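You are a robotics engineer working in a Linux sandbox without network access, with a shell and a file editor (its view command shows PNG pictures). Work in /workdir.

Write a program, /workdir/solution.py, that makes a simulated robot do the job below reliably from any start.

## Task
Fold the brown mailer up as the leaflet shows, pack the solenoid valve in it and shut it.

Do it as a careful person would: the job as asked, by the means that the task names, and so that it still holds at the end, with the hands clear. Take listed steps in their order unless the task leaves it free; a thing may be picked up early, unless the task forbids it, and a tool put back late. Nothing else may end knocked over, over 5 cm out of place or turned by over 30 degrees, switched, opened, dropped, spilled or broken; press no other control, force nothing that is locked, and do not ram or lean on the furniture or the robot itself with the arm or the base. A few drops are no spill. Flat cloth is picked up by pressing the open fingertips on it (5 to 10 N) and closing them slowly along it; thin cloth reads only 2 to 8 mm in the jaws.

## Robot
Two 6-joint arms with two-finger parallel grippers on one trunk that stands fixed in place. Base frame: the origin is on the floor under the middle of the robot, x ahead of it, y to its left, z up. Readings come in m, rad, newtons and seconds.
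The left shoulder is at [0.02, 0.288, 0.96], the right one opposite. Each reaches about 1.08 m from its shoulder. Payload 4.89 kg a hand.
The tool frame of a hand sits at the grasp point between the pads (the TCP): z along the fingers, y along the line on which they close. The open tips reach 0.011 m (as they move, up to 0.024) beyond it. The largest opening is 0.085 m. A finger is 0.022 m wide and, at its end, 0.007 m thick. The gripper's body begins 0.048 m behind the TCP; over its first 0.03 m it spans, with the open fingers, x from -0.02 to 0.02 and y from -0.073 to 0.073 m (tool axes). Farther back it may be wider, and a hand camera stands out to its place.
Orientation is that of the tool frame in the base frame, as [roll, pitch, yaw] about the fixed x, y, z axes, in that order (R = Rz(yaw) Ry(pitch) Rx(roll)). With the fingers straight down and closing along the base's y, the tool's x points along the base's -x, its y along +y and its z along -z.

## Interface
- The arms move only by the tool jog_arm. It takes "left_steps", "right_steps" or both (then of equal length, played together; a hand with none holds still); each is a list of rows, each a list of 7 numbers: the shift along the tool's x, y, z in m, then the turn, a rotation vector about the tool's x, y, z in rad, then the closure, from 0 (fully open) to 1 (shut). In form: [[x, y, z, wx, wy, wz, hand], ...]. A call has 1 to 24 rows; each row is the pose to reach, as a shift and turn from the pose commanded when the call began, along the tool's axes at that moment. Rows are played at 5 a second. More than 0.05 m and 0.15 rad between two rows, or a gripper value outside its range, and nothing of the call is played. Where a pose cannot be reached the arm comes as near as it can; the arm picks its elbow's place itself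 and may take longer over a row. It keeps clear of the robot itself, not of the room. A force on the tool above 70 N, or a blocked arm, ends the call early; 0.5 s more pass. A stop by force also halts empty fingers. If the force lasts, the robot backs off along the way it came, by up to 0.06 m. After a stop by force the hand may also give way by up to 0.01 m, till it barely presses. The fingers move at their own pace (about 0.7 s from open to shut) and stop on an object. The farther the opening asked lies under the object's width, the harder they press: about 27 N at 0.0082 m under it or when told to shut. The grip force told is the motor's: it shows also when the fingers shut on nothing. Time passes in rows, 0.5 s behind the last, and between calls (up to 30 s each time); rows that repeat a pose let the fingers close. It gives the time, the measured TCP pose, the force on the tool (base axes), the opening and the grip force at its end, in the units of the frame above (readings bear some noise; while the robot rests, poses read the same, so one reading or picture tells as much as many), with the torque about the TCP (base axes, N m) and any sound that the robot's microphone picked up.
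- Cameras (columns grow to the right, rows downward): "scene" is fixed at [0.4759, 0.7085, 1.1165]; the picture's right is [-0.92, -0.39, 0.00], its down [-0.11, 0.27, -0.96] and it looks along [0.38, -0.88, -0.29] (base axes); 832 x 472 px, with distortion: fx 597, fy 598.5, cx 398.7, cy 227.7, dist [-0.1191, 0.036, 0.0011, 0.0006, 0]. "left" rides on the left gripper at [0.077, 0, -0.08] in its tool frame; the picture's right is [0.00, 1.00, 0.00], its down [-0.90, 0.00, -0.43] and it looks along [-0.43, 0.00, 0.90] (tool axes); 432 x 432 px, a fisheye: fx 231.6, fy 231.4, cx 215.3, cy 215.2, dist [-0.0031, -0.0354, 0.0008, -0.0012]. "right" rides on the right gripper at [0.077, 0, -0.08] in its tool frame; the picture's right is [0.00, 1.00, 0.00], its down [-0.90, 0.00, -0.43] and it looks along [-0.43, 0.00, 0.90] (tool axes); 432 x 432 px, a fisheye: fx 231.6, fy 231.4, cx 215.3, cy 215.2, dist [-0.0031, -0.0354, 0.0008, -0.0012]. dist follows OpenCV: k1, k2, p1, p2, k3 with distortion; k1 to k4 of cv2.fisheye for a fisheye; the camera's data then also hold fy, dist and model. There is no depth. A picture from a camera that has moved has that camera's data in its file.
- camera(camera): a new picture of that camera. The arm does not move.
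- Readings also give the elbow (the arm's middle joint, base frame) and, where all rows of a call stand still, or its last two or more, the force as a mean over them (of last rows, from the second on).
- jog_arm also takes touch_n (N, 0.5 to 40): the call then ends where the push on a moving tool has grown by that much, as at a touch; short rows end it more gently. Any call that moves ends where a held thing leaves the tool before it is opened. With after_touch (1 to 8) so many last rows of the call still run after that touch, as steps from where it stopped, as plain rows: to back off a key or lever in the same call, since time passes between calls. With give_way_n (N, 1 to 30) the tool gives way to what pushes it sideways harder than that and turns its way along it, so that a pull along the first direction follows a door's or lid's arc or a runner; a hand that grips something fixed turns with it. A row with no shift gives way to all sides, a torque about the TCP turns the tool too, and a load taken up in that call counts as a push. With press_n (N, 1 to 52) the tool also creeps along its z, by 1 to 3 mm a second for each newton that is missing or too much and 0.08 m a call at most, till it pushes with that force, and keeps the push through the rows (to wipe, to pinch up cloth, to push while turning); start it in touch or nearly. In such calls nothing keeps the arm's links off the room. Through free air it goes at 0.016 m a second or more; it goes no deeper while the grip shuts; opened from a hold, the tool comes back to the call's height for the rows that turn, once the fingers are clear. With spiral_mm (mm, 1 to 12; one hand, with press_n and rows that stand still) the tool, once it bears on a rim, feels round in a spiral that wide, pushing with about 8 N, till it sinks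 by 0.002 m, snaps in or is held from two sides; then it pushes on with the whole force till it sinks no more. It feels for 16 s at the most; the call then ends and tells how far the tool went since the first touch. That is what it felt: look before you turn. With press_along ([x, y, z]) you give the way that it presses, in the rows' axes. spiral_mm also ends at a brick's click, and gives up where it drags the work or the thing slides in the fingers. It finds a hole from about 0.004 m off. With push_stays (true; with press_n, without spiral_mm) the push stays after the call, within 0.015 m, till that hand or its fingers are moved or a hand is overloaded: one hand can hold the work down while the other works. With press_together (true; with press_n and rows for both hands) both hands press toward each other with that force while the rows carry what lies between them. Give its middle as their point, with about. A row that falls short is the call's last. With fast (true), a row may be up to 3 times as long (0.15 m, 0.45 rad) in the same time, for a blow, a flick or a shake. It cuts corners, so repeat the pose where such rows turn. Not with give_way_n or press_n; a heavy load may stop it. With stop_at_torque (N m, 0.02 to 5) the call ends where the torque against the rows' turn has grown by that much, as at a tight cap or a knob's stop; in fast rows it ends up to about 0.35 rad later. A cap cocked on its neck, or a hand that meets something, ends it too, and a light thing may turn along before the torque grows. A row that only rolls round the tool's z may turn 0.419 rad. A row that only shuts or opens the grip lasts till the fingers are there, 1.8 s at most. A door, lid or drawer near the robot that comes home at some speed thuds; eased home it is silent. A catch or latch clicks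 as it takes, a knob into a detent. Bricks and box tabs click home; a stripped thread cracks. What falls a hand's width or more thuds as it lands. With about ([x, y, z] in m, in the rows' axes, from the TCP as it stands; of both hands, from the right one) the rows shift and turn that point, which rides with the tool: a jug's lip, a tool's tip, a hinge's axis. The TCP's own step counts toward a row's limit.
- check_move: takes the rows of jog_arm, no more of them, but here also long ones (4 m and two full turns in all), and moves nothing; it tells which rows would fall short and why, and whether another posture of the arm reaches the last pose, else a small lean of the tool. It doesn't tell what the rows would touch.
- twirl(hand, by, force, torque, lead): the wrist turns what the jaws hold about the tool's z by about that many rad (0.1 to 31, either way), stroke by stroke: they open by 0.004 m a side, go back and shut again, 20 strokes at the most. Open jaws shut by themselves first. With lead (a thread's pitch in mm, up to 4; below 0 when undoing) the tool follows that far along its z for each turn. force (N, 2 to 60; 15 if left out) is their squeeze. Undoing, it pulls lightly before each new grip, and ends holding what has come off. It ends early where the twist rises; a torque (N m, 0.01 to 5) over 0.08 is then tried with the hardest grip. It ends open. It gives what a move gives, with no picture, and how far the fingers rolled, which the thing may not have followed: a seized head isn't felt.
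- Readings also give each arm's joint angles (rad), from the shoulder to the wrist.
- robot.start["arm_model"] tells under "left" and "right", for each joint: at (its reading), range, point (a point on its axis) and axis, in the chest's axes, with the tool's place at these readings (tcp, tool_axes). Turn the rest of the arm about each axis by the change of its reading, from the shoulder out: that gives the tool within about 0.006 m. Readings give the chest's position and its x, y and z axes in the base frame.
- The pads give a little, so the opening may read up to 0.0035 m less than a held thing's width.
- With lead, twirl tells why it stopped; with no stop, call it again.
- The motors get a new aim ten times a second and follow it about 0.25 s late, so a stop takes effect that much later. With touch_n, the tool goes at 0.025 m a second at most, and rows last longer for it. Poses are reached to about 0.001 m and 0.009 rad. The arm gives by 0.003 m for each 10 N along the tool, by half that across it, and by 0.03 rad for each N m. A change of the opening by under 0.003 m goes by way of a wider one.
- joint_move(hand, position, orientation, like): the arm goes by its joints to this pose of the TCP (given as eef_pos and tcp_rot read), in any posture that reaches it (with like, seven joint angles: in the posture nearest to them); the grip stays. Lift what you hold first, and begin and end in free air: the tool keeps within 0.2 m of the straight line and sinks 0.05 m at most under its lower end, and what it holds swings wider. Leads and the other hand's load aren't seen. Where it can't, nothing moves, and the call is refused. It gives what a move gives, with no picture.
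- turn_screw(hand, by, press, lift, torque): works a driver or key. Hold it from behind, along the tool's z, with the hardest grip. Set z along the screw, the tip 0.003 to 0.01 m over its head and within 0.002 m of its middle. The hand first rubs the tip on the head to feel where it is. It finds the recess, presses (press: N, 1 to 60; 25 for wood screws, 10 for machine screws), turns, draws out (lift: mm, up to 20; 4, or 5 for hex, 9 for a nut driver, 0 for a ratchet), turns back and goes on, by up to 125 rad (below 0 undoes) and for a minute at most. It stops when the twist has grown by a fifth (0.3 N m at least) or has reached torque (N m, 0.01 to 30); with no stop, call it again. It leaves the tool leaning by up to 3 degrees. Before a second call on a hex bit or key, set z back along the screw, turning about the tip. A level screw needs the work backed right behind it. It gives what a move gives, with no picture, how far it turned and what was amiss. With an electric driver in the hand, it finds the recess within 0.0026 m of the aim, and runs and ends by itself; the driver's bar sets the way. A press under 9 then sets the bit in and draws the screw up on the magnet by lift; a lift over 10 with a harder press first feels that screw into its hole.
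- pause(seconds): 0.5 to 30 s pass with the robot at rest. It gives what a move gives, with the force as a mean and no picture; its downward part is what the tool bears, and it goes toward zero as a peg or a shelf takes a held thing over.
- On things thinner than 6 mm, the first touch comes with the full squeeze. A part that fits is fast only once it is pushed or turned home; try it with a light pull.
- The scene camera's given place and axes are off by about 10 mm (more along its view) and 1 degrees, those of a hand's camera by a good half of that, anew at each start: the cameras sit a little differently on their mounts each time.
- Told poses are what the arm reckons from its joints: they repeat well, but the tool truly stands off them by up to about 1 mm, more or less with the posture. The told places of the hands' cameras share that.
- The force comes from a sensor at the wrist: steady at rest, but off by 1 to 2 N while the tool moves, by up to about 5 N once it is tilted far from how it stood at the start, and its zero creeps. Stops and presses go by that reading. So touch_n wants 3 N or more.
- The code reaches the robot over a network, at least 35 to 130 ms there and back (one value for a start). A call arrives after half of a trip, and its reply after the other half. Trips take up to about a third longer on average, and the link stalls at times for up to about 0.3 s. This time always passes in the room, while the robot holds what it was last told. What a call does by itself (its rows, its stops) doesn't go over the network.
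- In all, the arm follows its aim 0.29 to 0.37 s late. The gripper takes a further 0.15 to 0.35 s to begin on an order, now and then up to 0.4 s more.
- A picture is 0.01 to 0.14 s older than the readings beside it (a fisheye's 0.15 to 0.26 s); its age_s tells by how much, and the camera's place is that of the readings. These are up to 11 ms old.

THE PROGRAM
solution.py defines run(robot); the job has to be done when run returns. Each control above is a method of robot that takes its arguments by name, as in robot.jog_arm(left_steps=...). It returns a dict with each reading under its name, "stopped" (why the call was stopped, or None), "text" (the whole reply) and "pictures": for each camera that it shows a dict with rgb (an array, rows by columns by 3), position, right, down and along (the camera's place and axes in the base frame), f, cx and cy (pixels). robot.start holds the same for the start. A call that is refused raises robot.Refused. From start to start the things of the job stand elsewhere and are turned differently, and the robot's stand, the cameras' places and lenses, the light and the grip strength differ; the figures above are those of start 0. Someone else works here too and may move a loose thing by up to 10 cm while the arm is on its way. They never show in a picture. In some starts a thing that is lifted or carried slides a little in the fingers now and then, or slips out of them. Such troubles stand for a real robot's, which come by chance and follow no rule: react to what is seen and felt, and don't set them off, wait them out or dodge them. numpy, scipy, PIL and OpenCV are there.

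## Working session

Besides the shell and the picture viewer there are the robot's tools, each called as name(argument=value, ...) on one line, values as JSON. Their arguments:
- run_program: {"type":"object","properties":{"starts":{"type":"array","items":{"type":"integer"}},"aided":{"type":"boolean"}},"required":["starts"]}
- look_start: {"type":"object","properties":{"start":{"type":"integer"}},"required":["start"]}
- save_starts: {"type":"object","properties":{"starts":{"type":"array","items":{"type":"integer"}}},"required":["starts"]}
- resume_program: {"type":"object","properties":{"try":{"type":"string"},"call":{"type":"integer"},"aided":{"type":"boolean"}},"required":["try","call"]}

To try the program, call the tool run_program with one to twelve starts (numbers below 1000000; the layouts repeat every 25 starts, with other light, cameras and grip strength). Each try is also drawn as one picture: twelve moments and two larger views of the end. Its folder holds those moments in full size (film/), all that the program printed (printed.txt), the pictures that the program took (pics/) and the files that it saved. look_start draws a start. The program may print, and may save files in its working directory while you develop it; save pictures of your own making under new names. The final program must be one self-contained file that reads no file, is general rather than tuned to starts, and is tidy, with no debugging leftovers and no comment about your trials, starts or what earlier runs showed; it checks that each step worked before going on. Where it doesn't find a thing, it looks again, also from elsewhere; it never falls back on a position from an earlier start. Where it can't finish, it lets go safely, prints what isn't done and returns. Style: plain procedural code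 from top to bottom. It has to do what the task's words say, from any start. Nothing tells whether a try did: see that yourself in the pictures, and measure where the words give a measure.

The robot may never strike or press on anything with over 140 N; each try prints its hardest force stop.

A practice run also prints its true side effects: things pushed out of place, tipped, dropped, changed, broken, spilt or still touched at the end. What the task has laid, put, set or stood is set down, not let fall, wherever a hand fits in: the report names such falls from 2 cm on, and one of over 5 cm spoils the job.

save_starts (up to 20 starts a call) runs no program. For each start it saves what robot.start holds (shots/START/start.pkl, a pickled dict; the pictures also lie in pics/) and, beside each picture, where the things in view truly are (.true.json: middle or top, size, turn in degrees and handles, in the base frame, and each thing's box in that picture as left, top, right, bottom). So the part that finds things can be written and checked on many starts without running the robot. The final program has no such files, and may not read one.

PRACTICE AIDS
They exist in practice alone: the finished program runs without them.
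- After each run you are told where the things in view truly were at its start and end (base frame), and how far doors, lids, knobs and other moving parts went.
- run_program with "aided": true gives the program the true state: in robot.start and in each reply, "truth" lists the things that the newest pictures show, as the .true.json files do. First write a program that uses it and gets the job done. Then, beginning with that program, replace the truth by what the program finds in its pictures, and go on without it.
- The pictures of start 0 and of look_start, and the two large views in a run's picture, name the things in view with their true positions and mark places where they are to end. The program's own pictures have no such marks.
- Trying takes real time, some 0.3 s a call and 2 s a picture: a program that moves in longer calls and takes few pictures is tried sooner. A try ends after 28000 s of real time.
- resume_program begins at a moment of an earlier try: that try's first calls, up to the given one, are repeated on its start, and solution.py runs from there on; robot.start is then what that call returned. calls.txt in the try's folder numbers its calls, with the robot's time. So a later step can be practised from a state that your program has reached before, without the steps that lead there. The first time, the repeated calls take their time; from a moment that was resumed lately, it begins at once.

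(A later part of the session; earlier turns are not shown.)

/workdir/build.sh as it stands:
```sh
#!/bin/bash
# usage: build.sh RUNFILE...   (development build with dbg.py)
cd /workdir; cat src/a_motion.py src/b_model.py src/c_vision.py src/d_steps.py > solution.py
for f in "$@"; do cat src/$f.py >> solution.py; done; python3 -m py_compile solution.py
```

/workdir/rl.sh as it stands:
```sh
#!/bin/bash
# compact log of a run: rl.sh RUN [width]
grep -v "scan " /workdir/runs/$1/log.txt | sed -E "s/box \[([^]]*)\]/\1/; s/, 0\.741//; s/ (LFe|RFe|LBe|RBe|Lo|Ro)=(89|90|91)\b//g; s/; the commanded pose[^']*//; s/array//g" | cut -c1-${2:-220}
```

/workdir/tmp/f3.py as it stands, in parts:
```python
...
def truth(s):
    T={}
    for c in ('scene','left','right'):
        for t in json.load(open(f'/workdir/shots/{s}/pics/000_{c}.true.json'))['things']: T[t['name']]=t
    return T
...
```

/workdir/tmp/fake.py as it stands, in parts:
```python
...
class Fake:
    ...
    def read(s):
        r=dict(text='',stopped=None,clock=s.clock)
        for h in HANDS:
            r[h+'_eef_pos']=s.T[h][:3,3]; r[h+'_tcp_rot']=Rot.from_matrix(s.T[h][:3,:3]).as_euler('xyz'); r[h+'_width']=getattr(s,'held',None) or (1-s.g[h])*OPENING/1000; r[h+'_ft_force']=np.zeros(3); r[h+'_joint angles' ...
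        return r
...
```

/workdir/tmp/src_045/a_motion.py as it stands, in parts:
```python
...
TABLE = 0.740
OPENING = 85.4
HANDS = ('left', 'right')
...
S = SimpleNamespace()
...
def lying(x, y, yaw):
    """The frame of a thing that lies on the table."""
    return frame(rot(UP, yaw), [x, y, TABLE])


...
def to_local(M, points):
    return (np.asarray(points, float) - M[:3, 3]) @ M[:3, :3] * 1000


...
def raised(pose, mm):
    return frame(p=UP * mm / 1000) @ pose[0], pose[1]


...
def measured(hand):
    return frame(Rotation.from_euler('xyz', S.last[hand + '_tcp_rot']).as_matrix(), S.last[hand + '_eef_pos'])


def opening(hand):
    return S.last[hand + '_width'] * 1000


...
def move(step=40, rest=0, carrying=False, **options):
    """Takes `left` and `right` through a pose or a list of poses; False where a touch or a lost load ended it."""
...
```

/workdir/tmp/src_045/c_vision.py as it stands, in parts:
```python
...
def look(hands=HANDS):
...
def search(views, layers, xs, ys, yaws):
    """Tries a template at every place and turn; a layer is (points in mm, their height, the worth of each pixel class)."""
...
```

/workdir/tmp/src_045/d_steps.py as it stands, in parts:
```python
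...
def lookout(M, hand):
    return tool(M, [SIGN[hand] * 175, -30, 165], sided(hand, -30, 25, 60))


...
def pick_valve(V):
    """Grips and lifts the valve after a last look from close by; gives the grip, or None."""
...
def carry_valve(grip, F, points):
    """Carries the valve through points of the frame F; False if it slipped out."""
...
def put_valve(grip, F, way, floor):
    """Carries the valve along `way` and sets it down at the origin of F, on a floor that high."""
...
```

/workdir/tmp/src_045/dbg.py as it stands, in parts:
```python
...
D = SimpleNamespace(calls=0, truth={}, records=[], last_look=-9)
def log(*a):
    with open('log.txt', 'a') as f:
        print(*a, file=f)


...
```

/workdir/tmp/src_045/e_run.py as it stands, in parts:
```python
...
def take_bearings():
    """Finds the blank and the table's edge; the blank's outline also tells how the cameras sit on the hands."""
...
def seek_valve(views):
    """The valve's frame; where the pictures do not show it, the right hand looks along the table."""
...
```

```bash
cd /workdir; for k in 29 30 36 39 40 41 43 44 45 47 48 49; do echo "=== $k"; ./rl.sh 046_start$k 400 | grep -E "VALVE|coil|!|valve" | sed -E 's/: .*VALVE/ VALVE/; s/\| l [^|]*//' | cut -c1-110 | grep -v "heard: click, click" | tr '\n' ';' ; echo;  done
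```

```text
=== 29
valve score 0.88;valve room 0.145 51;valve score 0.62;valve score 0.84;valve score 0.82;[188 350s] gripped VALVE [1.0, 1.0, 13.0] t0 | r 0,9,6.8 F-0,1,0 w30;[194 360s] set down VALVE [-1.0, -2.0, 16.0] t0 | r -0,-11,9.7 F1,-1,3 w30;coil area 572;[240 468s] shut VALVE [-1.0, -5.0, 16.0] t0 | r 0,-36,54.9 F1,-2,11 w45;
=== 30
valve score 0.87;valve room 0.033 40;valve score 0.76;[18 28s] gripped VALVE [0.0, -2.0, 13.0] t0 | r -0,11,6.2 F1,-0,-0 w30;[21 34s] set down VALVE [0.0, 2.0, 14.0] t0 | r 0,-11,6.5 F-0,1,1 w30;valve score 0.86;valve score 0.81;[169 328s] gripped VALVE [-0.0, -3.0, 14.0] t0 | r 0,11,5.9 F1,-0,-0 w30;[175 338s] set down VALVE [-1.0, 4.0, 16.0] t0 | r -0,-10,8.9 F-1,-0,2 w30;coil area 560;[221 446s] shut VALVE [-1.0, 1.0, 16.0] t0 | r -0,-35,54.7 F1,-2,12 w45;   ! 222 ['stopped in row 3 (right hand): the held thing left the tool'] ['l', ([ 0., -0.,  0.]), ([ 0., -0., ;
=== 36
valve score 0.95;valve room 0.077 42;valve score 0.33;valve score 0.81;valve score 0.81;[188 355s] gripped VALVE [1.0, -2.0, 13.0] t0 | r 1,10,5.2 F1,0,0 w30;   ! 194 ['stopped in row 1 (right hand): the force on the tool changed by as much as was asked'] ['l', ([ 1.,;[194 366s] touched VALVE [2.0, 16.0, 16.0] t0 | r -0,-11,25.0 F0,-1,1 w31;   ! 195 ['stopped in row 1 (right hand): the force on the tool changed by as much as was asked'] ['l', ([ 1.,;[195 367s] touched VALVE [2.0, 16.0, 16.0] t0 | r -0,-11,25.0 F-1,0,0 w31;[195 367s] set down VALVE [2.0, 16.0, 16.0] t0 | r -0,-11,25.0 F-1,0,0 w31;coil area 736;[241 477s] shut VALVE [2.0, 15.0, 16.0] t0 | r -1,-36,54.7 F2,0,11 w44;
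=== 39
valve score 0.97;valve room 0.097 45;valve score 0.83;valve score 0.81;[153 298s] gripped VALVE [0.0, -1.0, 14.0] t0 | r 0,11,6.2 F-0,0,1 w30;[159 306s] set down VALVE [-1.0, 2.0, 16.0] t0 | r -0,-10,9.1 F0,-0,2 w30;coil area 704;[205 414s] shut VALVE [-1.0, -3.0, 16.0] t0 | r -0,-36,55.0 F1,-2,12 w45;
=== 40
valve score 0.91;valve room 0.063 22;valve score 0.70;[18 28s] gripped VALVE [0.0, 1.0, 13.0] t0 | r 0,11,6.5 F0,0,-0 w34;[21 34s] set down VALVE [-0.0, 1.0, 14.0] t0 | r -0,11,6.7 F0,1,2 w34;valve score 0.68;valve score 0.92;[183 346s] gripped VALVE [0.0, 3.0, 13.0] t0 | r -1,12,4.7 F0,1,1 w34;[189 356s] set down VALVE [-1.0, 3.0, 16.0] t0 | r -1,12,7.7 F0,1,-0 w34;coil area 464;[235 464s] shut VALVE [-1.0, -2.0, 16.0] t0 | r -0,-37,54.0 F2,-2,11 w45;   ! 236 ['stopped in row 3 (right hand): the held thing left the tool'] ['l', ([-2., -0., -3.]), ([-0.2, -0. ;
=== 41
valve score 0.95;valve room 0.113 45;   ! 130 ['stopped in row 11 (right hand): the held thing left the tool'] ['l', ([-2., -3., 25.]), ([ 0.1,  0.;valve score 0.85;valve score 0.81;[154 299s] gripped VALVE [1.0, -2.0, 14.0] t0 | r 0,10,6.8 F0,0,0 w30;[160 310s] set down VALVE [0.0, 1.0, 16.0] t0 | r 0,-11,9.2 F1,1,1 w30;coil area 612;[206 416s] shut VALVE [1.0, -3.0, 16.0] t0 | r -0,-36,55.0 F-1,-2,12 w45;
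=== 43
valve score 0.85;valve room 0.160 10;valve score 0.84;valve score 0.81;[158 319s] gripped VALVE [-2.0, -5.0, 13.0] t0 | r -1,11,5.4 F-1,-1,-0 w30;[164 331s] set down VALVE [-1.0, 4.0, 16.0] t0 | r 0,-11,8.1 F0,1,1 w30;coil area 764;[210 443s] shut VALVE [-1.0, 1.0, 16.0] t0 | r -0,-36,53.6 F1,-2,11 w45;   ! 211 ['stopped in row 3 (right hand): the held thing left the tool'] ['l', ([-2.,  1., -1.]), ([-0.2, -0.3;
=== 44
valve score 0.96;valve room 0.095 37;valve score 0.35;valve score 0.83;valve score 0.82;[161 309s] gripped VALVE [-0.0, -3.0, 13.0] t0 | r 0,11,4.9 F0,0,1 w30;[167 320s] set down VALVE [-1.0, 4.0, 16.0] t0 | r -1,-10,8.1 F-1,-0,-0 w30;coil area 500;[213 428s] shut VALVE [-1.0, -1.0, 16.0] t0 | r -0,-36,54.1 F1,-3,12 w45;   ! 214 ['stopped in row 3 (right hand): the held thing left the tool'] ['l', ([ 0.,  0., -0.]), ([-0.2,  0.2;
=== 45
valve score 0.98;valve room 0.092 40;valve score 0.32;valve score 0.94;valve score 0.93;[152 310s] gripped VALVE [1.0, 3.0, 14.0] t0 | r 0,12,6.3 F0,2,2 w34;[158 322s] set down VALVE [0.0, 4.0, 16.0] t0 | r 0,12,9.0 F-1,-0,3 w34;coil area 448;[204 434s] shut VALVE [-1.0, -1.0, 16.0] t0 | r 0,-36,54.3 F1,-3,12 w46;   ! 205 ['stopped in row 3 (right hand): the held thing left the tool'] ['l', ([-1.,  1.,  2.]), ([ 0.1, -0.2;
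=== 47
valve score 0.97;valve room 0.053 35;valve score 0.80;[18 27s] gripped VALVE [-0.0, -2.0, 14.0] t0 | r 0,11,5.6 F0,0,0 w30;[21 31s] set down VALVE [1.0, 1.0, 14.0] t0 | r 0,-11,5.8 F0,0,1 w30;valve score 0.84;valve score 0.82;[168 329s] gripped VALVE [-0.0, -2.0, 13.0] t0 | r -0,9,7.6 F0,-1,1 w30;[174 338s] set down VALVE [0.0, 1.0, 16.0] t0 | r 0,-10,10.2 F1,-0,5 w30;coil area 824;[220 447s] shut VALVE [1.0, -1.0, 16.0] t0 | r -0,-36,54.7 F1,-2,12 w45;
=== 48
valve score 0.92;valve room 0.040 27;valve score 0.79;[18 26s] gripped VALVE [-0.0, -3.0, 14.0] t0 | r -0,11,6.3 F0,0,1 w30;[21 30s] set down VALVE [-0.0, 2.0, 14.0] t0 | r -0,-11,6.4 F-1,-1,3 w30;valve score 0.79;valve score 0.83;[183 344s] gripped VALVE [-0.0, -1.0, 13.0] t0 | r 0,10,6.1 F1,1,1 w30;[189 353s] set down VALVE [0.0, 1.0, 16.0] t0 | r 0,-10,8.8 F-1,-0,3 w30;coil area 648;[235 460s] shut VALVE [-0.0, -3.0, 16.0] t0 | r -0,-35,54.2 F0,-1,12 w46;   ! 236 ['stopped in row 3 (right hand): the held thing left the tool'] ['l', ([2., 0., 1.]), ([ 0.1,  0.2, -;
=== 49
valve score 0.83;valve room 0.034 41;valve score 0.78;[18 27s] gripped VALVE [-0.0, -1.0, 13.0] t0 | r -0,12,5.7 F-0,0,0 w30;[21 32s] set down VALVE [0.0, 1.0, 14.0] t0 | r -0,-11,5.8 F-1,-0,2 w30;valve score 0.86;valve score 0.83;[162 311s] gripped VALVE [1.0, -2.0, 13.0] t0 | r 0,11,4.7 F0,-1,0 w30;[168 320s] set down VALVE [1.0, 2.0, 16.0] t0 | r 0,-11,8.0 F-0,1,-0 w30;coil area 652;[214 427s] shut VALVE [-1.0, -0.0, 16.0] t0 | r -0,-35,52.6 F0,-2,12 w45;   ! 215 ['stopped in row 3 (right hand): the held thing left the tool'] ['l', ([-0., -0., -0.]), ([0., 0., 0.;
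```

```bash
cd /workdir && ./rl.sh 046_start41 200 | sed -n '/ears held/,/valve score/p' | cut -c1-190; ./rl.sh 046_start36 260 | sed -n '/gripped/,/coil/p' | cut -c1-250
```

```text
[104 210s] ears held: 0.61, 0.0 y-90 F=93 B=90 lid=-8 Ro=47 | r 90,2,35.2 F1,-1,14 w23
[111 224s] eased: 0.61, -0.006 y-89 F=87 LFe=92 RFe=95 Lt=18 Li=8 Ro=46 | l -94,-0,75.5 F-2,1,0 w48 | r 90,0,39.0 F1,-0,6 w22
[112 227s] rolled: 0.61, -0.006 y-89 F=88 RFe=95 Lt=89 Li=49 Ro=46 | l -73,0,24.2 F0,0,2 w48 | r 90,0,38.6 F-0,-1,5 w22
[113 230s] squeezed: 0.61, 0.0 y-89 F=87 RFe=87 RBe=84 Lt=72 Li=108 Ro=46 | l -89,0,13.7 F-3,1,4 w10 | r 90,1,38.9 F0,-1,5 w22
[115 234s] released: 0.61, 0.0 y-89 F=88 RFe=87 RBe=84 Lt=73 Li=106 Ro=46 | l -83,-0,93.4 F-0,0,-0 w0 | r 90,1,38.8 F-0,-1,5 w22
   ! 117 ['heard: click, click']
[118 239s] roof: 0.611, 0.003 y-89 F=88 RFe=84 RBe=80 Lt=86 Li=94 Ro=43 | l -82,0,54.2 F1,-3,21 w0 | r 90,0,38.9 F-0,-0,5 w22
[124 247s] == survey at 0.030,0.005,-88.7 err -0.1,0.8,0.1 B=84 F=88/83 RBe=93/78/90 Ro=47/39 Lt=80/86 Li=93/93 [150, 179]
[128 258s] eased: 0.61, 0.01, 0.742 y-89 F=88 Lt=91 Li=89 Rt=17 Ri=12 | l -82,1,54.1 F1,-3,25 w0 | r 95,0,75.5 F3,-0,1 w48
[129 261s] rolled: 0.61, 0.01 y-89 F=88 Lt=92 Li=88 Rt=93 Ri=43 | l -82,1,54.0 F2,-2,25 w0 | r 72,-0,23.9 F-0,-0,2 w48
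   ! 130 ['stopped in row 11 (right hand): the held thing left the tool'] ['l', ([-2., -3., 25.]), ([ 0.1,  0.1, -0. ])] ['r', ([ 1.,  3., -1.]), ([-0.1, -0. , -0. ])]
[131 265s] squeezed: 0.61, 0.009 y-89 F=88 Lt=92 Li=88 Rt=77 Ri=104 | l -81,1,54.1 F4,-2,24 w0 | r 86,-0,12.9 F-6,-0,3 w10
[133 269s] released: 0.611, 0.009, 0.743 y-89 t1 F=88 Lt=92 Li=88 Rt=77 Ri=102 | l -82,2,53.8 F1,-2,24 w0 | r 84,0,93.2 F0,-0,-1 w0
   ! 135 ['heard: click, click']
[136 274s] roof: 0.611, 0.009 y-89 F=88 Lt=92 Li=88 Rt=83 Ri=97 | l -82,2,53.8 F3,-0,24 w0 | r 83,0,59.5 F-0,-3,19 w0
[142 279s] == survey at 0.030,0.011,-89.2 err -0.0,0.7,-0.1 B=85 F=88/90 Lt=80/91 Rt=90/83 Ri=90/96 [155, 173]
[144 284s] pressed: 0.61, 0.011 y-89 F=88 B=84 Lt=91 Li=88 Rt=83 Ri=96 | r -1,5,5.1 F2,-2,10 w0
[145 286s] dragged: 0.654, 0.014 y-88 F=88 B=84 Lt=91 Li=88 Rt=83 Ri=96 | r -1,61,5.0 F0,-5,10 w0
[149 290s] == survey at 0.074,0.015,-88.3 err -0.5,0.0,-0.0 Lt=80/91 Rt=90/83 Ri=90/96 [295, 300]
valve score 0.85
[188 355s] gripped: 0.658, 0.011 y-91 F=89 Lt=91 Li=89 Rt=94 VALVE [1.0, -2.0, 13.0] t0 | r 1,10,5.2 F1,0,0 w30
[192 360s] == survey at 0.078,0.011,-91.2 err 0.4,0.6,-0.1 Lt=76/91 [278]
   ! 194 ['stopped in row 1 (right hand): the force on the tool changed by as much as was asked'] ['l', ([ 1., -1., -0.]), ([ 0.2,  0.2, -0.1])] ['r', ([-1.,  0.,  1.]), ([ 0. , -0.1,  0. ])]
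[194 366s] touched: 0.658, 0.011 y-91 F=89 B=87 Lt=91 Li=89 Rt=94 Ri=85 VALVE [2.0, 16.0, 16.0] t0 | r -0,-11,25.0 F0,-1,1 w31
   ! 195 ['stopped in row 1 (right hand): the force on the tool changed by as much as was asked'] ['l', ([ 1., -0., -0.]), ([ 0.1,  0.2, -0.1])] ['r', ([0., 0., 0.]), ([-0. , -0.1,  0. ])]
[195 367s] touched: 0.658, 0.011 y-91 F=89 B=87 Lt=91 Li=89 Rt=94 Ri=85 VALVE [2.0, 16.0, 16.0] t0 | r -0,-11,25.0 F-1,0,0 w31
[195 367s] set down: 0.658, 0.011 y-91 F=89 B=87 Lt=91 Li=89 Rt=94 Ri=85 VALVE [2.0, 16.0, 16.0] t0 | r -0,-11,25.0 F-1,0,0 w31
[200 372s] == survey at 0.078,0.011,-91.1 err 0.3,0.6,-0.0 Lt=76/91 [279, 301]
coil area 736
```

```bash
cd /workdir && python3 - <<'E'
import re,glob
for f in sorted(glob.glob('runs/04[456]_start*/log.txt')):
    L=open(f).read().split('\n')
    out=[]
    sv=None
    for i,l in enumerate(L):
        if '== survey' in l:
            m=re.search(r'at ([-\d.]+),([-\d.]+),([-\d.]+) err ([-\d.]+),([-\d.]+)',l)
            sv=m and [float(x) for x in m.groups()]
        if 'roof:' in l:
            h='L' if not out else 'R'
            box=re.search(r'box \[([-\d.]+), ([-\d.]+)',l)
            t=re.search(h+r't=(\d+)',l)
            tip=re.search(r'\| %s ([-\d.]+),([-\d.]+),([-\d.]+)'%h.lower(),l)
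            if box and sv:
                dy=(float(box[2])-sv[1])*1000
                s=1 if h=='R' else -1
                x=s*(float(tip[1])+dy)
                out.append('%s t=%s x=%.0f z=%s'%(h,t and t[1],x,tip[3]))
    print(f.split('/')[1],*out,sep='  |  ')
E
```

```text
044_start2  |  L t=87 x=83 z=57.4  |  R t=90 x=87 z=59.1
044_start21  |  L t=85 x=79 z=54.0  |  R t=93 x=86 z=58.1
044_start22  |  L t=95 x=84 z=56.3  |  R t=90 x=87 z=59.0
044_start23  |  L t=94 x=83 z=56.6  |  R t=93 x=85 z=58.1
044_start7  |  L t=86 x=79 z=54.1  |  R t=83 x=87 z=58.9
044_start9
045_start0  |  L t=95 x=79 z=53.8  |  R t=93 x=85 z=58.5
045_start1  |  L t=95 x=84 z=56.6  |  R t=92 x=86 z=58.6
045_start10  |  L t=95 x=79 z=53.6  |  R t=85 x=87 z=58.9
045_start12  |  L t=95 x=84 z=57.2  |  R t=86 x=86 z=59.7
045_start13  |  L t=95 x=83 z=56.8  |  R t=90 x=86 z=58.8
045_start17  |  L t=90 x=84 z=56.9  |  R t=86 x=84 z=58.0
045_start3  |  L t=83 x=79 z=54.3  |  R t=88 x=86 z=58.6
045_start6  |  L t=95 x=83 z=57.0  |  R t=94 x=85 z=58.2
045_start8  |  L t=86 x=79 z=54.6  |  R t=90 x=85 z=58.4
045_start9  |  L t=95 x=84 z=56.7  |  R t=95 x=86 z=58.2
046_start29  |  L t=94 x=83 z=56.3  |  R t=95 x=85 z=57.8
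046_start30  |  L t=86 x=78 z=54.4  |  R t=89 x=87 z=59.4
046_start36  |  L t=86 x=79 z=54.4  |  R t=94 x=83 z=57.4
046_start39  |  L t=82 x=84 z=58.6  |  R t=88 x=83 z=57.3
046_start40  |  L t=87 x=80 z=54.4  |  R t=92 x=85 z=58.1
046_start41  |  L t=86 x=79 z=54.2  |  R t=83 x=87 z=59.5
046_start43  |  L t=95 x=83 z=57.1  |  R t=95 x=85 z=57.0
046_start44  |  L t=86 x=79 z=54.3  |  R t=94 x=85 z=58.0
046_start45  |  L t=95 x=84 z=56.2  |  R t=92 x=83 z=57.4
046_start47  |  L t=95 x=83 z=56.4  |  R t=90 x=85 z=58.2
046_start48  |  L t=94 x=84 z=56.6  |  R t=94 x=84 z=56.8
046_start49  |  L t=95 x=83 z=56.6  |  R t=95 x=84 z=56.8
```

```bash
cd /workdir && cat > src/x.py <<'E'


def rel(label):
    v = D.truth.get('solenoid valve')
    if v:
        log(f"[{D.calls} {S.last['clock']:.1f}] {label}", 'in tool', np.round(to_local(measured('right'), v['centre'])).tolist(), 'z %.0f' % ((v['centre'][2] - TABLE) * 1000), 'tilt', v['tilt'], 'yaw', v['yaw'], 'w %.1f' % opening('right'), 'F', np.round(S.last['right_ft_force'], 1).tolist(), 'T', np.round(S.last['right_torque'], 2).tolist())
    else:
        log(f"[{D.calls} {S.last['clock']:.1f}] {label}", 'unseen', 'w %.1f' % opening('right'))


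def run(robot):
    S.robot, S.last, S.clicks, S.carrying, S.fold = robot, robot.start, 0, False, {}
    S.aim = {hand: (measured(hand), 1 - opening(hand) / OPENING) for hand in HANDS}
    S.mounts = {hand: np.zeros(6) for hand in HANDS}
    try:
        take_bearings()
        move(left=raised(lookout(lying(S.edge + 0.1, 0.1, -90), 'left'), 80))
        views = S.views
        G = lying(S.edge + 0.14, -0.40, -90)
        for k in range(3):
            V = seek_valve(views)
            grip = pick_valve(V)
            rel('picked')
            ok = bool(grip)
            for p in [(40, 0, 15), (0, 0, 15), (-60, 0, 78), (-140, 0, 78), (-60, 0, 78), (0, 0, 78), (0, 0, 40)]:
                ok = ok and carry_valve(grip, G, [p])
                rel(str(p))
                if not ok:
                    break
                if p == (-140, 0, 78):
                    look(['right'])
            if ok:
                put_valve(grip, G, [], 0)
            rel('released')
            views = look(['right'])
    except (Failed, robot.Refused) as trouble:
        print('Not done', trouble)
E
./build.sh e_run x dbg
```

```text
(no output)
```

run_program(starts=[36,50,51,52,53,54,55,56,57,58,59,60], aided=true)

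```text
start 36: the program ran to its end; ended at 99 s after 70 calls; force stops 0; side effects: none; picture: runs/047_start36/film.png
truly, at the start (base frame, m): brown mailer middle [0.838, 0.088, 0.741], turned 56.0 degrees; solenoid valve middle [0.88, -0.205, 0.753], turned 122.0 degrees; brown mailer inside top [0.834, 0.09, 0.743], turned 56.0 degrees; brown mailer tuck flap middle [0.641, 0.221, 0.741], turned to -0.0 degrees (shut 90.0, open 0.0); brown mailer lid middle [0.704, 0.179, 0.741], turned to -0.0 degrees (shut 90.0, open 0.0); brown mailer right lid wing middle [0.761, 0.263, 0.741], turned to 0.0 degrees (shut 90.0, open 0.0); brown mailer left lid wing middle [0.646, 0.095, 0.741], turned to 0.0 degrees (shut 90.0, open 0.0); brown mailer back wall middle [0.77, 0.134, 0.741], turned to -0.0 degrees (shut 90.0, open 0.0); brown mailer right back ear middle [0.835, 0.227, 0.741], turned to 0.0 degrees (shut 90.0, open 0.0); brown mailer left back ear middle [0.708, 0.039, 0.741], turned to 0.0 degrees (shut 90.0, open 0.0); brown mailer right outer wall middle [0.906, 0.188, 0.741], turned to -0.0 degrees (shut 90.0, open 0.0); brown mailer right wall top middle [0.923, 0.213, 0.741], turned to 0.0 degrees (shut 90.0, open 0.0); brown mailer left outer wall middle [0.77, -0.012, 0.741], turned to -0.0 degrees (shut 90.0, open 0.0); brown mailer right inner wall middle [0.94, 0.238, 0.741], turned to 0.0 degrees (shut 90.0, open 0.0); brown mailer left wall top middle [0.752, -0.038, 0.741], turned to 0.0 degrees (shut 90.0, open 0.0); brown mailer left inner wall middle [0.735, -0.063, 0.741], turned to 0.0 degrees (shut 90.0, open 0.0)
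truly, at the end (base frame, m): brown mailer middle [0.838, 0.088, 0.741], turned 56.0 degrees; solenoid valve middle [0.723, -0.399, 0.753], turned 90.0 degrees; brown mailer inside top [0.834, 0.09, 0.743], turned 56.0 degrees; brown mailer tuck flap middle [0.641, 0.221, 0.741], turned to -0.0 degrees (shut 90.0, open 0.0); brown mailer right lid wing middle [0.761, 0.263, 0.741], turned to 0.0 degrees (shut 90.0, open 0.0); brown mailer lid middle [0.704, 0.179, 0.741], turned to -0.0 degrees (shut 90.0, open 0.0); brown mailer left lid wing middle [0.646, 0.095, 0.741], turned to 0.0 degrees (shut 90.0, open 0.0); brown mailer back wall middle [0.77, 0.134, 0.741], turned to -0.0 degrees (shut 90.0, open 0.0); brown mailer right back ear middle [0.835, 0.227, 0.741], turned to 0.0 degrees (shut 90.0, open 0.0); brown mailer left back ear middle [0.708, 0.039, 0.741], turned to 0.0 degrees (shut 90.0, open 0.0); brown mailer left inner wall middle [0.735, -0.063, 0.741], turned to 0.0 degrees (shut 90.0, open 0.0); brown mailer right outer wall middle [0.906, 0.188, 0.741], turned to -0.0 degrees (shut 90.0, open 0.0); brown mailer right wall top middle [0.923, 0.213, 0.741], turned to 0.0 degrees (shut 90.0, open 0.0); brown mailer left wall top middle [0.752, -0.038, 0.741], turned to 0.0 degrees (shut 90.0, open 0.0); brown mailer right inner wall middle [0.94, 0.238, 0.741], turned to 0.0 degrees (shut 90.0, open 0.0); brown mailer left front ear middle [0.84, -0.051, 0.741], turned to -0.0 degrees (shut 90.0, open 0.0)
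truly, parts that move: brown mailer tuck flap turns from 90 (shut) to 0 (open) degrees: -0 at the start, -0 to -0 on the way, -0 at the end; brown mailer lid turns from 90 (shut) to 0 (open) degrees: -0 at the start, -0 to -0 on the way, -0 at the end; brown mailer right lid wing turns from 90 (shut) to 0 (open) degrees: 0 at the start, 0 to 0 on the way, 0 at the end; brown mailer left lid wing turns from 90 (shut) to 0 (open) degrees: 0 at the start, 0 to 0 on the way, 0 at the end; brown mailer back wall turns from 90 (shut) to 0 (open) degrees: -0 at the start, -0 to -0 on the way, -0 at the end; brown mailer right back ear turns from 90 (shut) to 0 (open) degrees: 0 at the start, 0 to 0 on the way, 0 at the end; brown mailer left back ear turns from 90 (shut) to 0 (open) degrees: 0 at the start, 0 to 0 on the way, 0 at the end; brown mailer right outer wall turns from 90 (shut) to 0 (open) degrees: -0 at the start, -0 to -0 on the way, -0 at the end

start 50: the program ran to its end; ended at 100 s after 70 calls; force stops 0; side effects: none; picture: runs/047_start50/film.png
truly, at the start (base frame, m): brown mailer middle [0.759, 0.009, 0.741], turned -111.0 degrees; solenoid valve middle [0.726, -0.235, 0.753], turned 26.0 degrees; brown mailer inside top [0.762, 0.008, 0.743], turned -111.0 degrees; brown mailer right inner wall middle [0.693, -0.16, 0.741], turned to 0.0 degrees (shut 90.0, open 0.0); brown mailer right wall top middle [0.704, -0.132, 0.741], turned to 0.0 degrees (shut 90.0, open 0.0); brown mailer right outer wall middle [0.715, -0.103, 0.741], turned to -0.0 degrees (shut 90.0, open 0.0); brown mailer right front ear middle [0.643, -0.067, 0.741], turned to -0.0 degrees (shut 90.0, open 0.0); brown mailer right back ear middle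 [0.792, -0.126, 0.741], turned to 0.0 degrees (shut 90.0, open 0.0); brown mailer left front ear middle [0.725, 0.144, 0.741], turned to -0.0 degrees (shut 90.0, open 0.0); brown mailer right lid wing middle [0.873, -0.145, 0.741], turned to 0.0 degrees (shut 90.0, open 0.0); brown mailer front wall middle [0.683, 0.039, 0.741], turned to 0.0 degrees (shut 90.0, open 0.0); brown mailer left outer wall middle [0.803, 0.122, 0.741], turned to -0.0 degrees (shut 90.0, open 0.0)
truly, at the end (base frame, m): brown mailer middle [0.759, 0.009, 0.741], turned -111.0 degrees; solenoid valve middle [0.721, -0.4, 0.753], turned -88.0 degrees; brown mailer inside top [0.762, 0.008, 0.743], turned -111.0 degrees; brown mailer right inner wall middle [0.693, -0.16, 0.741], turned to 0.0 degrees (shut 90.0, open 0.0); brown mailer right wall top middle [0.704, -0.132, 0.741], turned to 0.0 degrees (shut 90.0, open 0.0); brown mailer left front ear middle [0.725, 0.144, 0.741], turned to -0.0 degrees (shut 90.0, open 0.0); brown mailer right back ear middle [0.792, -0.126, 0.741], turned to 0.0 degrees (shut 90.0, open 0.0); brown mailer right lid wing middle [0.873, -0.145, 0.741], turned to 0.0 degrees (shut 90.0, open 0.0); brown mailer right outer wall middle [0.715, -0.103, 0.741], turned to -0.0 degrees (shut 90.0, open 0.0); brown mailer left inner wall middle [0.825, 0.179, 0.741], turned to 0.0 degrees (shut 90.0, open 0.0); brown mailer left wall top middle [0.814, 0.151, 0.741], turned to 0.0 degrees (shut 90.0, open 0.0); brown mailer left outer wall middle [0.803, 0.122, 0.741], turned to -0.0 degrees (shut 90.0, open 0.0); brown mailer front wall middle [0.683, 0.039, 0.741], turned to 0.0 degrees (shut 90.0, open 0.0); brown mailer right front ear middle [0.643, -0.067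, 0.741], turned to -0.0 degrees (shut 90.0, open 0.0); brown mailer left back ear middle [0.875, 0.086, 0.741], turned to 0.0 degrees (shut 90.0, open 0.0); brown mailer back wall middle [0.835, -0.02, 0.741], turned to -0.0 degrees (shut 90.0, open 0.0)
truly, parts that move: brown mailer right inner wall turns from 90 (shut) to 0 (open) degrees: 0 at the start, 0 to 0 on the way, 0 at the end; brown mailer right wall top turns from 90 (shut) to 0 (open) degrees: 0 at the start, 0 to 0 on the way, 0 at the end; brown mailer right outer wall turns from 90 (shut) to 0 (open) degrees: -0 at the start, -0 to -0 on the way, -0 at the end; brown mailer right front ear turns from 90 (shut) to 0 (open) degrees: -0 at the start, -0 to -0 on the way, -0 at the end; brown mailer right back ear turns from 90 (shut) to 0 (open) degrees: 0 at the start, 0 to 0 on the way, 0 at the end; brown mailer left front ear turns from 90 (shut) to 0 (open) degrees: -0 at the start, -0 to -0 on the way, -0 at the end; brown mailer right lid wing turns from 90 (shut) to 0 (open) degrees: 0 at the start, 0 to 0 on the way, 0 at the end; brown mailer front wall turns from 90 (shut) to 0 (open) degrees: 0 at the start, 0 to 0 on the way, 0 at the end

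start 51: the program ran to its end; ended at 98 s after 70 calls; force stops 0; side effects: none; picture: runs/047_start51/film.png
truly, at the start (base frame, m): brown mailer middle [0.726, -0.041, 0.741], turned -89.0 degrees; solenoid valve middle [0.801, -0.371, 0.753], turned 144.0 degrees; brown mailer inside top [0.73, -0.041, 0.743], turned -89.0 degrees; brown mailer left front ear middle [0.643, 0.07, 0.741], turned to -0.0 degrees (shut 90.0, open 0.0); brown mailer left inner wall middle [0.722, 0.141, 0.741], turned to 0.0 degrees (shut 90.0, open 0.0); brown mailer left wall top middle [0.722, 0.111, 0.741], turned to 0.0 degrees (shut 90.0, open 0.0); brown mailer left outer wall middle [0.723, 0.08, 0.741], turned to -0.0 degrees (shut 90.0, open 0.0); brown mailer right inner wall middle [0.731, -0.223, 0.741], turned to 0.0 degrees (shut 90.0, open 0.0); brown mailer right wall top middle [0.73, -0.193, 0.741], turned to 0.0 degrees (shut 90.0, open 0.0); brown mailer right front ear middle [0.649, -0.157, 0.741], turned to -0.0 degrees (shut 90.0, open 0.0); brown mailer left back ear middle [0.803, 0.074, 0.741], turned to 0.0 degrees (shut 90.0, open 0.0); brown mailer front wall middle [0.645, -0.043, 0.741], turned to -0.0 degrees (shut 90.0, open 0.0); brown mailer right outer wall middle [0.729, -0.162, 0.741], turned to -0.0 degrees (shut 90.0, open 0.0); brown mailer back wall middle [0.808, -0.039, 0.741], turned to -0.0 degrees (shut 90.0, open 0.0); brown mailer right back ear middle [0.809, -0.153, 0.741], turned to 0.0 degrees (shut 90.0, open 0.0); brown mailer left lid wing middle [0.886, 0.065, 0.741], turned to 0.0 degrees (shut 90.0, open 0.0)
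truly, at the end (base frame, m): brown mailer middle [0.726, -0.041, 0.741], turned -89.0 degrees; solenoid valve middle [0.772, -0.4, 0.753], turned 90.0 degrees; brown mailer inside top [0.73, -0.041, 0.743], turned -89.0 degrees; brown mailer right inner wall middle [0.731, -0.223, 0.741], turned to 0.0 degrees (shut 90.0, open 0.0); brown mailer right wall top middle [0.73, -0.193, 0.741], turned to 0.0 degrees (shut 90.0, open 0.0); brown mailer right outer wall middle [0.729, -0.162, 0.741], turned to -0.0 degrees (shut 90.0, open 0.0); brown mailer right back ear middle [0.809, -0.153, 0.741], turned to 0.0 degrees (shut 90.0, open 0.0); brown mailer left inner wall middle [0.722, 0.141, 0.741], turned to 0.0 degrees (shut 90.0, open 0.0); brown mailer right front ear middle [0.649, -0.157, 0.741], turned to -0.0 degrees (shut 90.0, open 0.0); brown mailer left wall top middle [0.722, 0.111, 0.741], turned to 0.0 degrees (shut 90.0, open 0.0); brown mailer right lid wing middle [0.891, -0.139, 0.741], turned to 0.0 degrees (shut 90.0, open 0.0); brown mailer left outer wall middle [0.723, 0.08, 0.741], turned to -0.0 degrees (shut 90.0, open 0.0); brown mailer left front ear middle [0.643, 0.07, 0.741], turned to -0.0 degrees (shut 90.0, open 0.0); brown mailer left back ear middle [0.803, 0.074, 0.741], turned to 0.0 degrees (shut 90.0, open 0.0); brown mailer back wall middle [0.808, -0.039, 0.741], turned to -0.0 degrees (shut 90.0, open 0.0); brown mailer left lid wing middle [0.886, 0.065, 0.741], turned to 0.0 degrees (shut 90.0, open 0.0)
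truly, parts that move: brown mailer left front ear turns from 90 (shut) to 0 (open) degrees: -0 at the start, -0 to -0 on the way, -0 at the end; brown mailer left inner wall turns from 90 (shut) to 0 (open) degrees: 0 at the start, 0 to 0 on the way, 0 at the end; brown mailer left wall top turns from 90 (shut) to 0 (open) degrees: 0 at the start, 0 to 0 on the way, 0 at the end; brown mailer left outer wall turns from 90 (shut) to 0 (open) degrees: -0 at the start, -0 to -0 on the way, -0 at the end; brown mailer right inner wall turns from 90 (shut) to 0 (open) degrees: 0 at the start, 0 to 0 on the way, 0 at the end; brown mailer right wall top turns from 90 (shut) to 0 (open) degrees: 0 at the start, 0 to 0 on the way, 0 at the end; brown mailer right front ear turns from 90 (shut) to 0 (open) degrees: -0 at the start, -0 to -0 on the way, -0 at the end; brown mailer left back ear turns from 90 (shut) to 0 (open) degrees: 0 at the start, 0 to 0 on the way, 0 at the end

start 52: the program ran to its end; ended at 103 s after 70 calls; force stops 0; side effects: none; picture: runs/047_start52/film.png
truly, at the start (base frame, m): brown mailer middle [0.773, -0.018, 0.741], turned -94.0 degrees; solenoid valve middle [0.949, -0.243, 0.753], turned 119.0 degrees; brown mailer inside top [0.777, -0.018, 0.743], turned -94.0 degrees; brown mailer right inner wall middle [0.761, -0.2, 0.741], turned to 0.0 degrees (shut 90.0, open 0.0); brown mailer right wall top middle [0.763, -0.17, 0.741], turned to 0.0 degrees (shut 90.0, open 0.0); brown mailer right front ear middle [0.686, -0.126, 0.741], turned to -0.0 degrees (shut 90.0, open 0.0); brown mailer right outer wall middle [0.765, -0.139, 0.741], turned to -0.0 degrees (shut 90.0, open 0.0); brown mailer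 right back ear middle [0.846, -0.136, 0.741], turned to 0.0 degrees (shut 90.0, open 0.0); brown mailer left front ear middle [0.7, 0.1, 0.741], turned to -0.0 degrees (shut 90.0, open 0.0); brown mailer front wall middle [0.692, -0.013, 0.741], turned to -0.0 degrees (shut 90.0, open 0.0); brown mailer right lid wing middle [0.928, -0.13, 0.741], turned to 0.0 degrees (shut 90.0, open 0.0); brown mailer left inner wall middle [0.784, 0.164, 0.741], turned to 0.0 degrees (shut 90.0, open 0.0); brown mailer left wall top middle [0.783, 0.134, 0.741], turned to 0.0 degrees (shut 90.0, open 0.0); brown mailer left outer wall middle [0.781, 0.103, 0.741], turned to -0.0 degrees (shut 90.0, open 0.0); brown mailer back wall middle [0.854, -0.023, 0.741], turned to -0.0 degrees (shut 90.0, open 0.0)
truly, at the end (base frame, m): brown mailer middle [0.773, -0.018, 0.741], turned -94.0 degrees; solenoid valve middle [0.825, -0.4, 0.753], turned 89.0 degrees; brown mailer inside top [0.777, -0.018, 0.743], turned -94.0 degrees; brown mailer right inner wall middle [0.761, -0.2, 0.741], turned to 0.0 degrees (shut 90.0, open 0.0); brown mailer right wall top middle [0.763, -0.17, 0.741], turned to 0.0 degrees (shut 90.0, open 0.0); brown mailer left inner wall middle [0.784, 0.164, 0.741], turned to 0.0 degrees (shut 90.0, open 0.0); brown mailer right outer wall middle [0.765, -0.139, 0.741], turned to -0.0 degrees (shut 90.0, open 0.0); brown mailer right back ear middle [0.846, -0.136, 0.741], turned to 0.0 degrees (shut 90.0, open 0.0); brown mailer left wall top middle [0.783, 0.134, 0.741], turned to 0.0 degrees (shut 90.0, open 0.0); brown mailer left outer wall middle [0.781, 0.103, 0.741], turned to -0.0 degrees (shut 90.0, open 0.0); brown mailer left front ear middle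 [0.7, 0.1, 0.741], turned to -0.0 degrees (shut 90.0, open 0.0); brown mailer right front ear middle [0.686, -0.126, 0.741], turned to -0.0 degrees (shut 90.0, open 0.0); brown mailer right lid wing middle [0.928, -0.13, 0.741], turned to 0.0 degrees (shut 90.0, open 0.0); brown mailer left back ear middle [0.86, 0.09, 0.741], turned to 0.0 degrees (shut 90.0, open 0.0); brown mailer left lid wing middle [0.941, 0.074, 0.741], turned to 0.0 degrees (shut 90.0, open 0.0); brown mailer front wall middle [0.692, -0.013, 0.741], turned to -0.0 degrees (shut 90.0, open 0.0)
truly, parts that move: brown mailer right inner wall turns from 90 (shut) to 0 (open) degrees: 0 at the start, 0 to 0 on the way, 0 at the end; brown mailer right wall top turns from 90 (shut) to 0 (open) degrees: 0 at the start, 0 to 0 on the way, 0 at the end; brown mailer right front ear turns from 90 (shut) to 0 (open) degrees: -0 at the start, -0 to -0 on the way, -0 at the end; brown mailer right outer wall turns from 90 (shut) to 0 (open) degrees: -0 at the start, -0 to -0 on the way, -0 at the end; brown mailer right back ear turns from 90 (shut) to 0 (open) degrees: 0 at the start, 0 to 0 on the way, 0 at the end; brown mailer left front ear turns from 90 (shut) to 0 (open) degrees: -0 at the start, -0 to -0 on the way, -0 at the end; brown mailer front wall turns from 90 (shut) to 0 (open) degrees: -0 at the start, -0 to -0 on the way, -0 at the end; brown mailer right lid wing turns from 90 (shut) to 0 (open) degrees: 0 at the start, 0 to 0 on the way, 0 at the end

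start 53: the program ran to its end; ended at 100 s after 70 calls; force stops 0; side effects: none; picture: runs/047_start53/film.png
truly, at the start (base frame, m): brown mailer middle [0.78, 0.001, 0.741], turned -49.0 degrees; solenoid valve middle [0.833, -0.332, 0.753], turned 167.0 degrees; brown mailer inside top [0.783, 0.003, 0.743], turned -49.0 degrees; brown mailer left inner wall middle [0.661, 0.139, 0.741], turned to 0.0 degrees (shut 90.0, open 0.0); brown mailer left wall top middle [0.681, 0.116, 0.741], turned to 0.0 degrees (shut 90.0, open 0.0); brown mailer left outer wall middle [0.701, 0.092, 0.741], turned to -0.0 degrees (shut 90.0, open 0.0); brown mailer left back ear middle [0.766, 0.139, 0.741], turned to 0.0 degrees (shut 90.0, open 0.0); brown mailer left front ear middle [0.645, 0.034, 0.741], turned to -0.0 degrees (shut 90.0, open 0.0); brown mailer left lid wing middle [0.836, 0.184, 0.741], turned to 0.0 degrees (shut 90.0, open 0.0); brown mailer back wall middle [0.842, 0.054, 0.741], turned to -0.0 degrees (shut 90.0, open 0.0); brown mailer front wall middle [0.718, -0.052, 0.741], turned to 0.0 degrees (shut 90.0, open 0.0); brown mailer lid middle [0.902, 0.106, 0.741], turned to -0.0 degrees (shut 90.0, open 0.0); brown mailer right front ear middle [0.793, -0.138, 0.741], turned to -0.0 degrees (shut 90.0, open 0.0); brown mailer tuck flap middle [0.96, 0.155, 0.741], turned to -0.0 degrees (shut 90.0, open 0.0)
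truly, at the end (base frame, m): brown mailer middle [0.78, 0.001, 0.741], turned -49.0 degrees; solenoid valve middle [0.771, -0.4, 0.753], turned 90.0 degrees; brown mailer inside top [0.783, 0.003, 0.743], turned -49.0 degrees; brown mailer right front ear middle [0.793, -0.138, 0.741], turned to -0.0 degrees (shut 90.0, open 0.0); brown mailer left inner wall middle [0.661, 0.139, 0.741], turned to 0.0 degrees (shut 90.0, open 0.0); brown mailer left back ear middle [0.766, 0.139, 0.741], turned to 0.0 degrees (shut 90.0, open 0.0); brown mailer left wall top middle [0.681, 0.116, 0.741], turned to 0.0 degrees (shut 90.0, open 0.0); brown mailer left lid wing middle [0.836, 0.184, 0.741], turned to 0.0 degrees (shut 90.0, open 0.0); brown mailer left outer wall middle [0.701, 0.092, 0.741], turned to -0.0 degrees (shut 90.0, open 0.0); brown mailer right inner wall middle [0.898, -0.138, 0.741], turned to 0.0 degrees (shut 90.0, open 0.0); brown mailer right wall top middle [0.879, -0.115, 0.741], turned to 0.0 degrees (shut 90.0, open 0.0); brown mailer right outer wall middle [0.858, -0.091, 0.741], turned to -0.0 degrees (shut 90.0, open 0.0); brown mailer left front ear middle [0.645, 0.034, 0.741], turned to -0.0 degrees (shut 90.0, open 0.0); brown mailer front wall middle [0.718, -0.052, 0.741], turned to 0.0 degrees (shut 90.0, open 0.0); brown mailer back wall middle [0.842, 0.054, 0.741], turned to -0.0 degrees (shut 90.0, open 0.0); brown mailer lid middle [0.902, 0.106, 0.741], turned to -0.0 degrees (shut 90.0, open 0.0)
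truly, parts that move: brown mailer left inner wall turns from 90 (shut) to 0 (open) degrees: 0 at the start, 0 to 0 on the way, 0 at the end; brown mailer left wall top turns from 90 (shut) to 0 (open) degrees: 0 at the start, 0 to 0 on the way, 0 at the end; brown mailer left outer wall turns from 90 (shut) to 0 (open) degrees: -0 at the start, -0 to -0 on the way, -0 at the end; brown mailer left back ear turns from 90 (shut) to 0 (open) degrees: 0 at the start, 0 to 0 on the way, 0 at the end; brown mailer left front ear turns from 90 (shut) to 0 (open) degrees: -0 at the start, -0 to -0 on the way, -0 at the end; brown mailer left lid wing turns from 90 (shut) to 0 (open) degrees: 0 at the start, 0 to 0 on the way, 0 at the end; brown mailer back wall turns from 90 (shut) to 0 (open) degrees: -0 at the start, -0 to -0 on the way, -0 at the end; brown mailer front wall turns from 90 (shut) to 0 (open) degrees: 0 at the start, 0 to 0 on the way, 0 at the end

start 54: the program ran to its end; ended at 87 s after 66 calls; force stops 0; side effects: none; picture: runs/047_start54/film.png
truly, at the start (base frame, m): brown mailer middle [0.789, -0.03, 0.741], turned 35.0 degrees; solenoid valve middle [0.903, -0.323, 0.753], turned 88.0 degrees; brown mailer inside top [0.787, -0.027, 0.743], turned 35.0 degrees; brown mailer tuck flap middle [0.655, 0.165, 0.741], turned to -0.0 degrees (shut 90.0, open 0.0); brown mailer left lid wing middle [0.613, 0.046, 0.741], turned to 0.0 degrees (shut 90.0, open 0.0); brown mailer lid middle [0.698, 0.103, 0.741], turned to -0.0 degrees (shut 90.0, open 0.0); brown mailer left front ear middle [0.741, -0.161, 0.741], turned to -0.0 degrees (shut 90.0, open 0.0); brown mailer left back ear middle [0.651, -0.029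, 0.741], turned to 0.0 degrees (shut 90.0, open 0.0); brown mailer left inner wall middle [0.639, -0.134, 0.741], turned to 0.0 degrees (shut 90.0, open 0.0); brown mailer back wall middle [0.743, 0.037, 0.741], turned to -0.0 degrees (shut 90.0, open 0.0); brown mailer right lid wing middle [0.781, 0.161, 0.741], turned to 0.0 degrees (shut 90.0, open 0.0); brown mailer left wall top middle [0.664, -0.116, 0.741], turned to 0.0 degrees (shut 90.0, open 0.0); brown mailer left outer wall middle [0.69, -0.099, 0.741], turned to -0.0 degrees (shut 90.0, open 0.0); brown mailer right back ear middle [0.838, 0.1, 0.741], turned to 0.0 degrees (shut 90.0, open 0.0); brown mailer front wall middle [0.836, -0.097, 0.741], turned to 0.0 degrees (shut 90.0, open 0.0)
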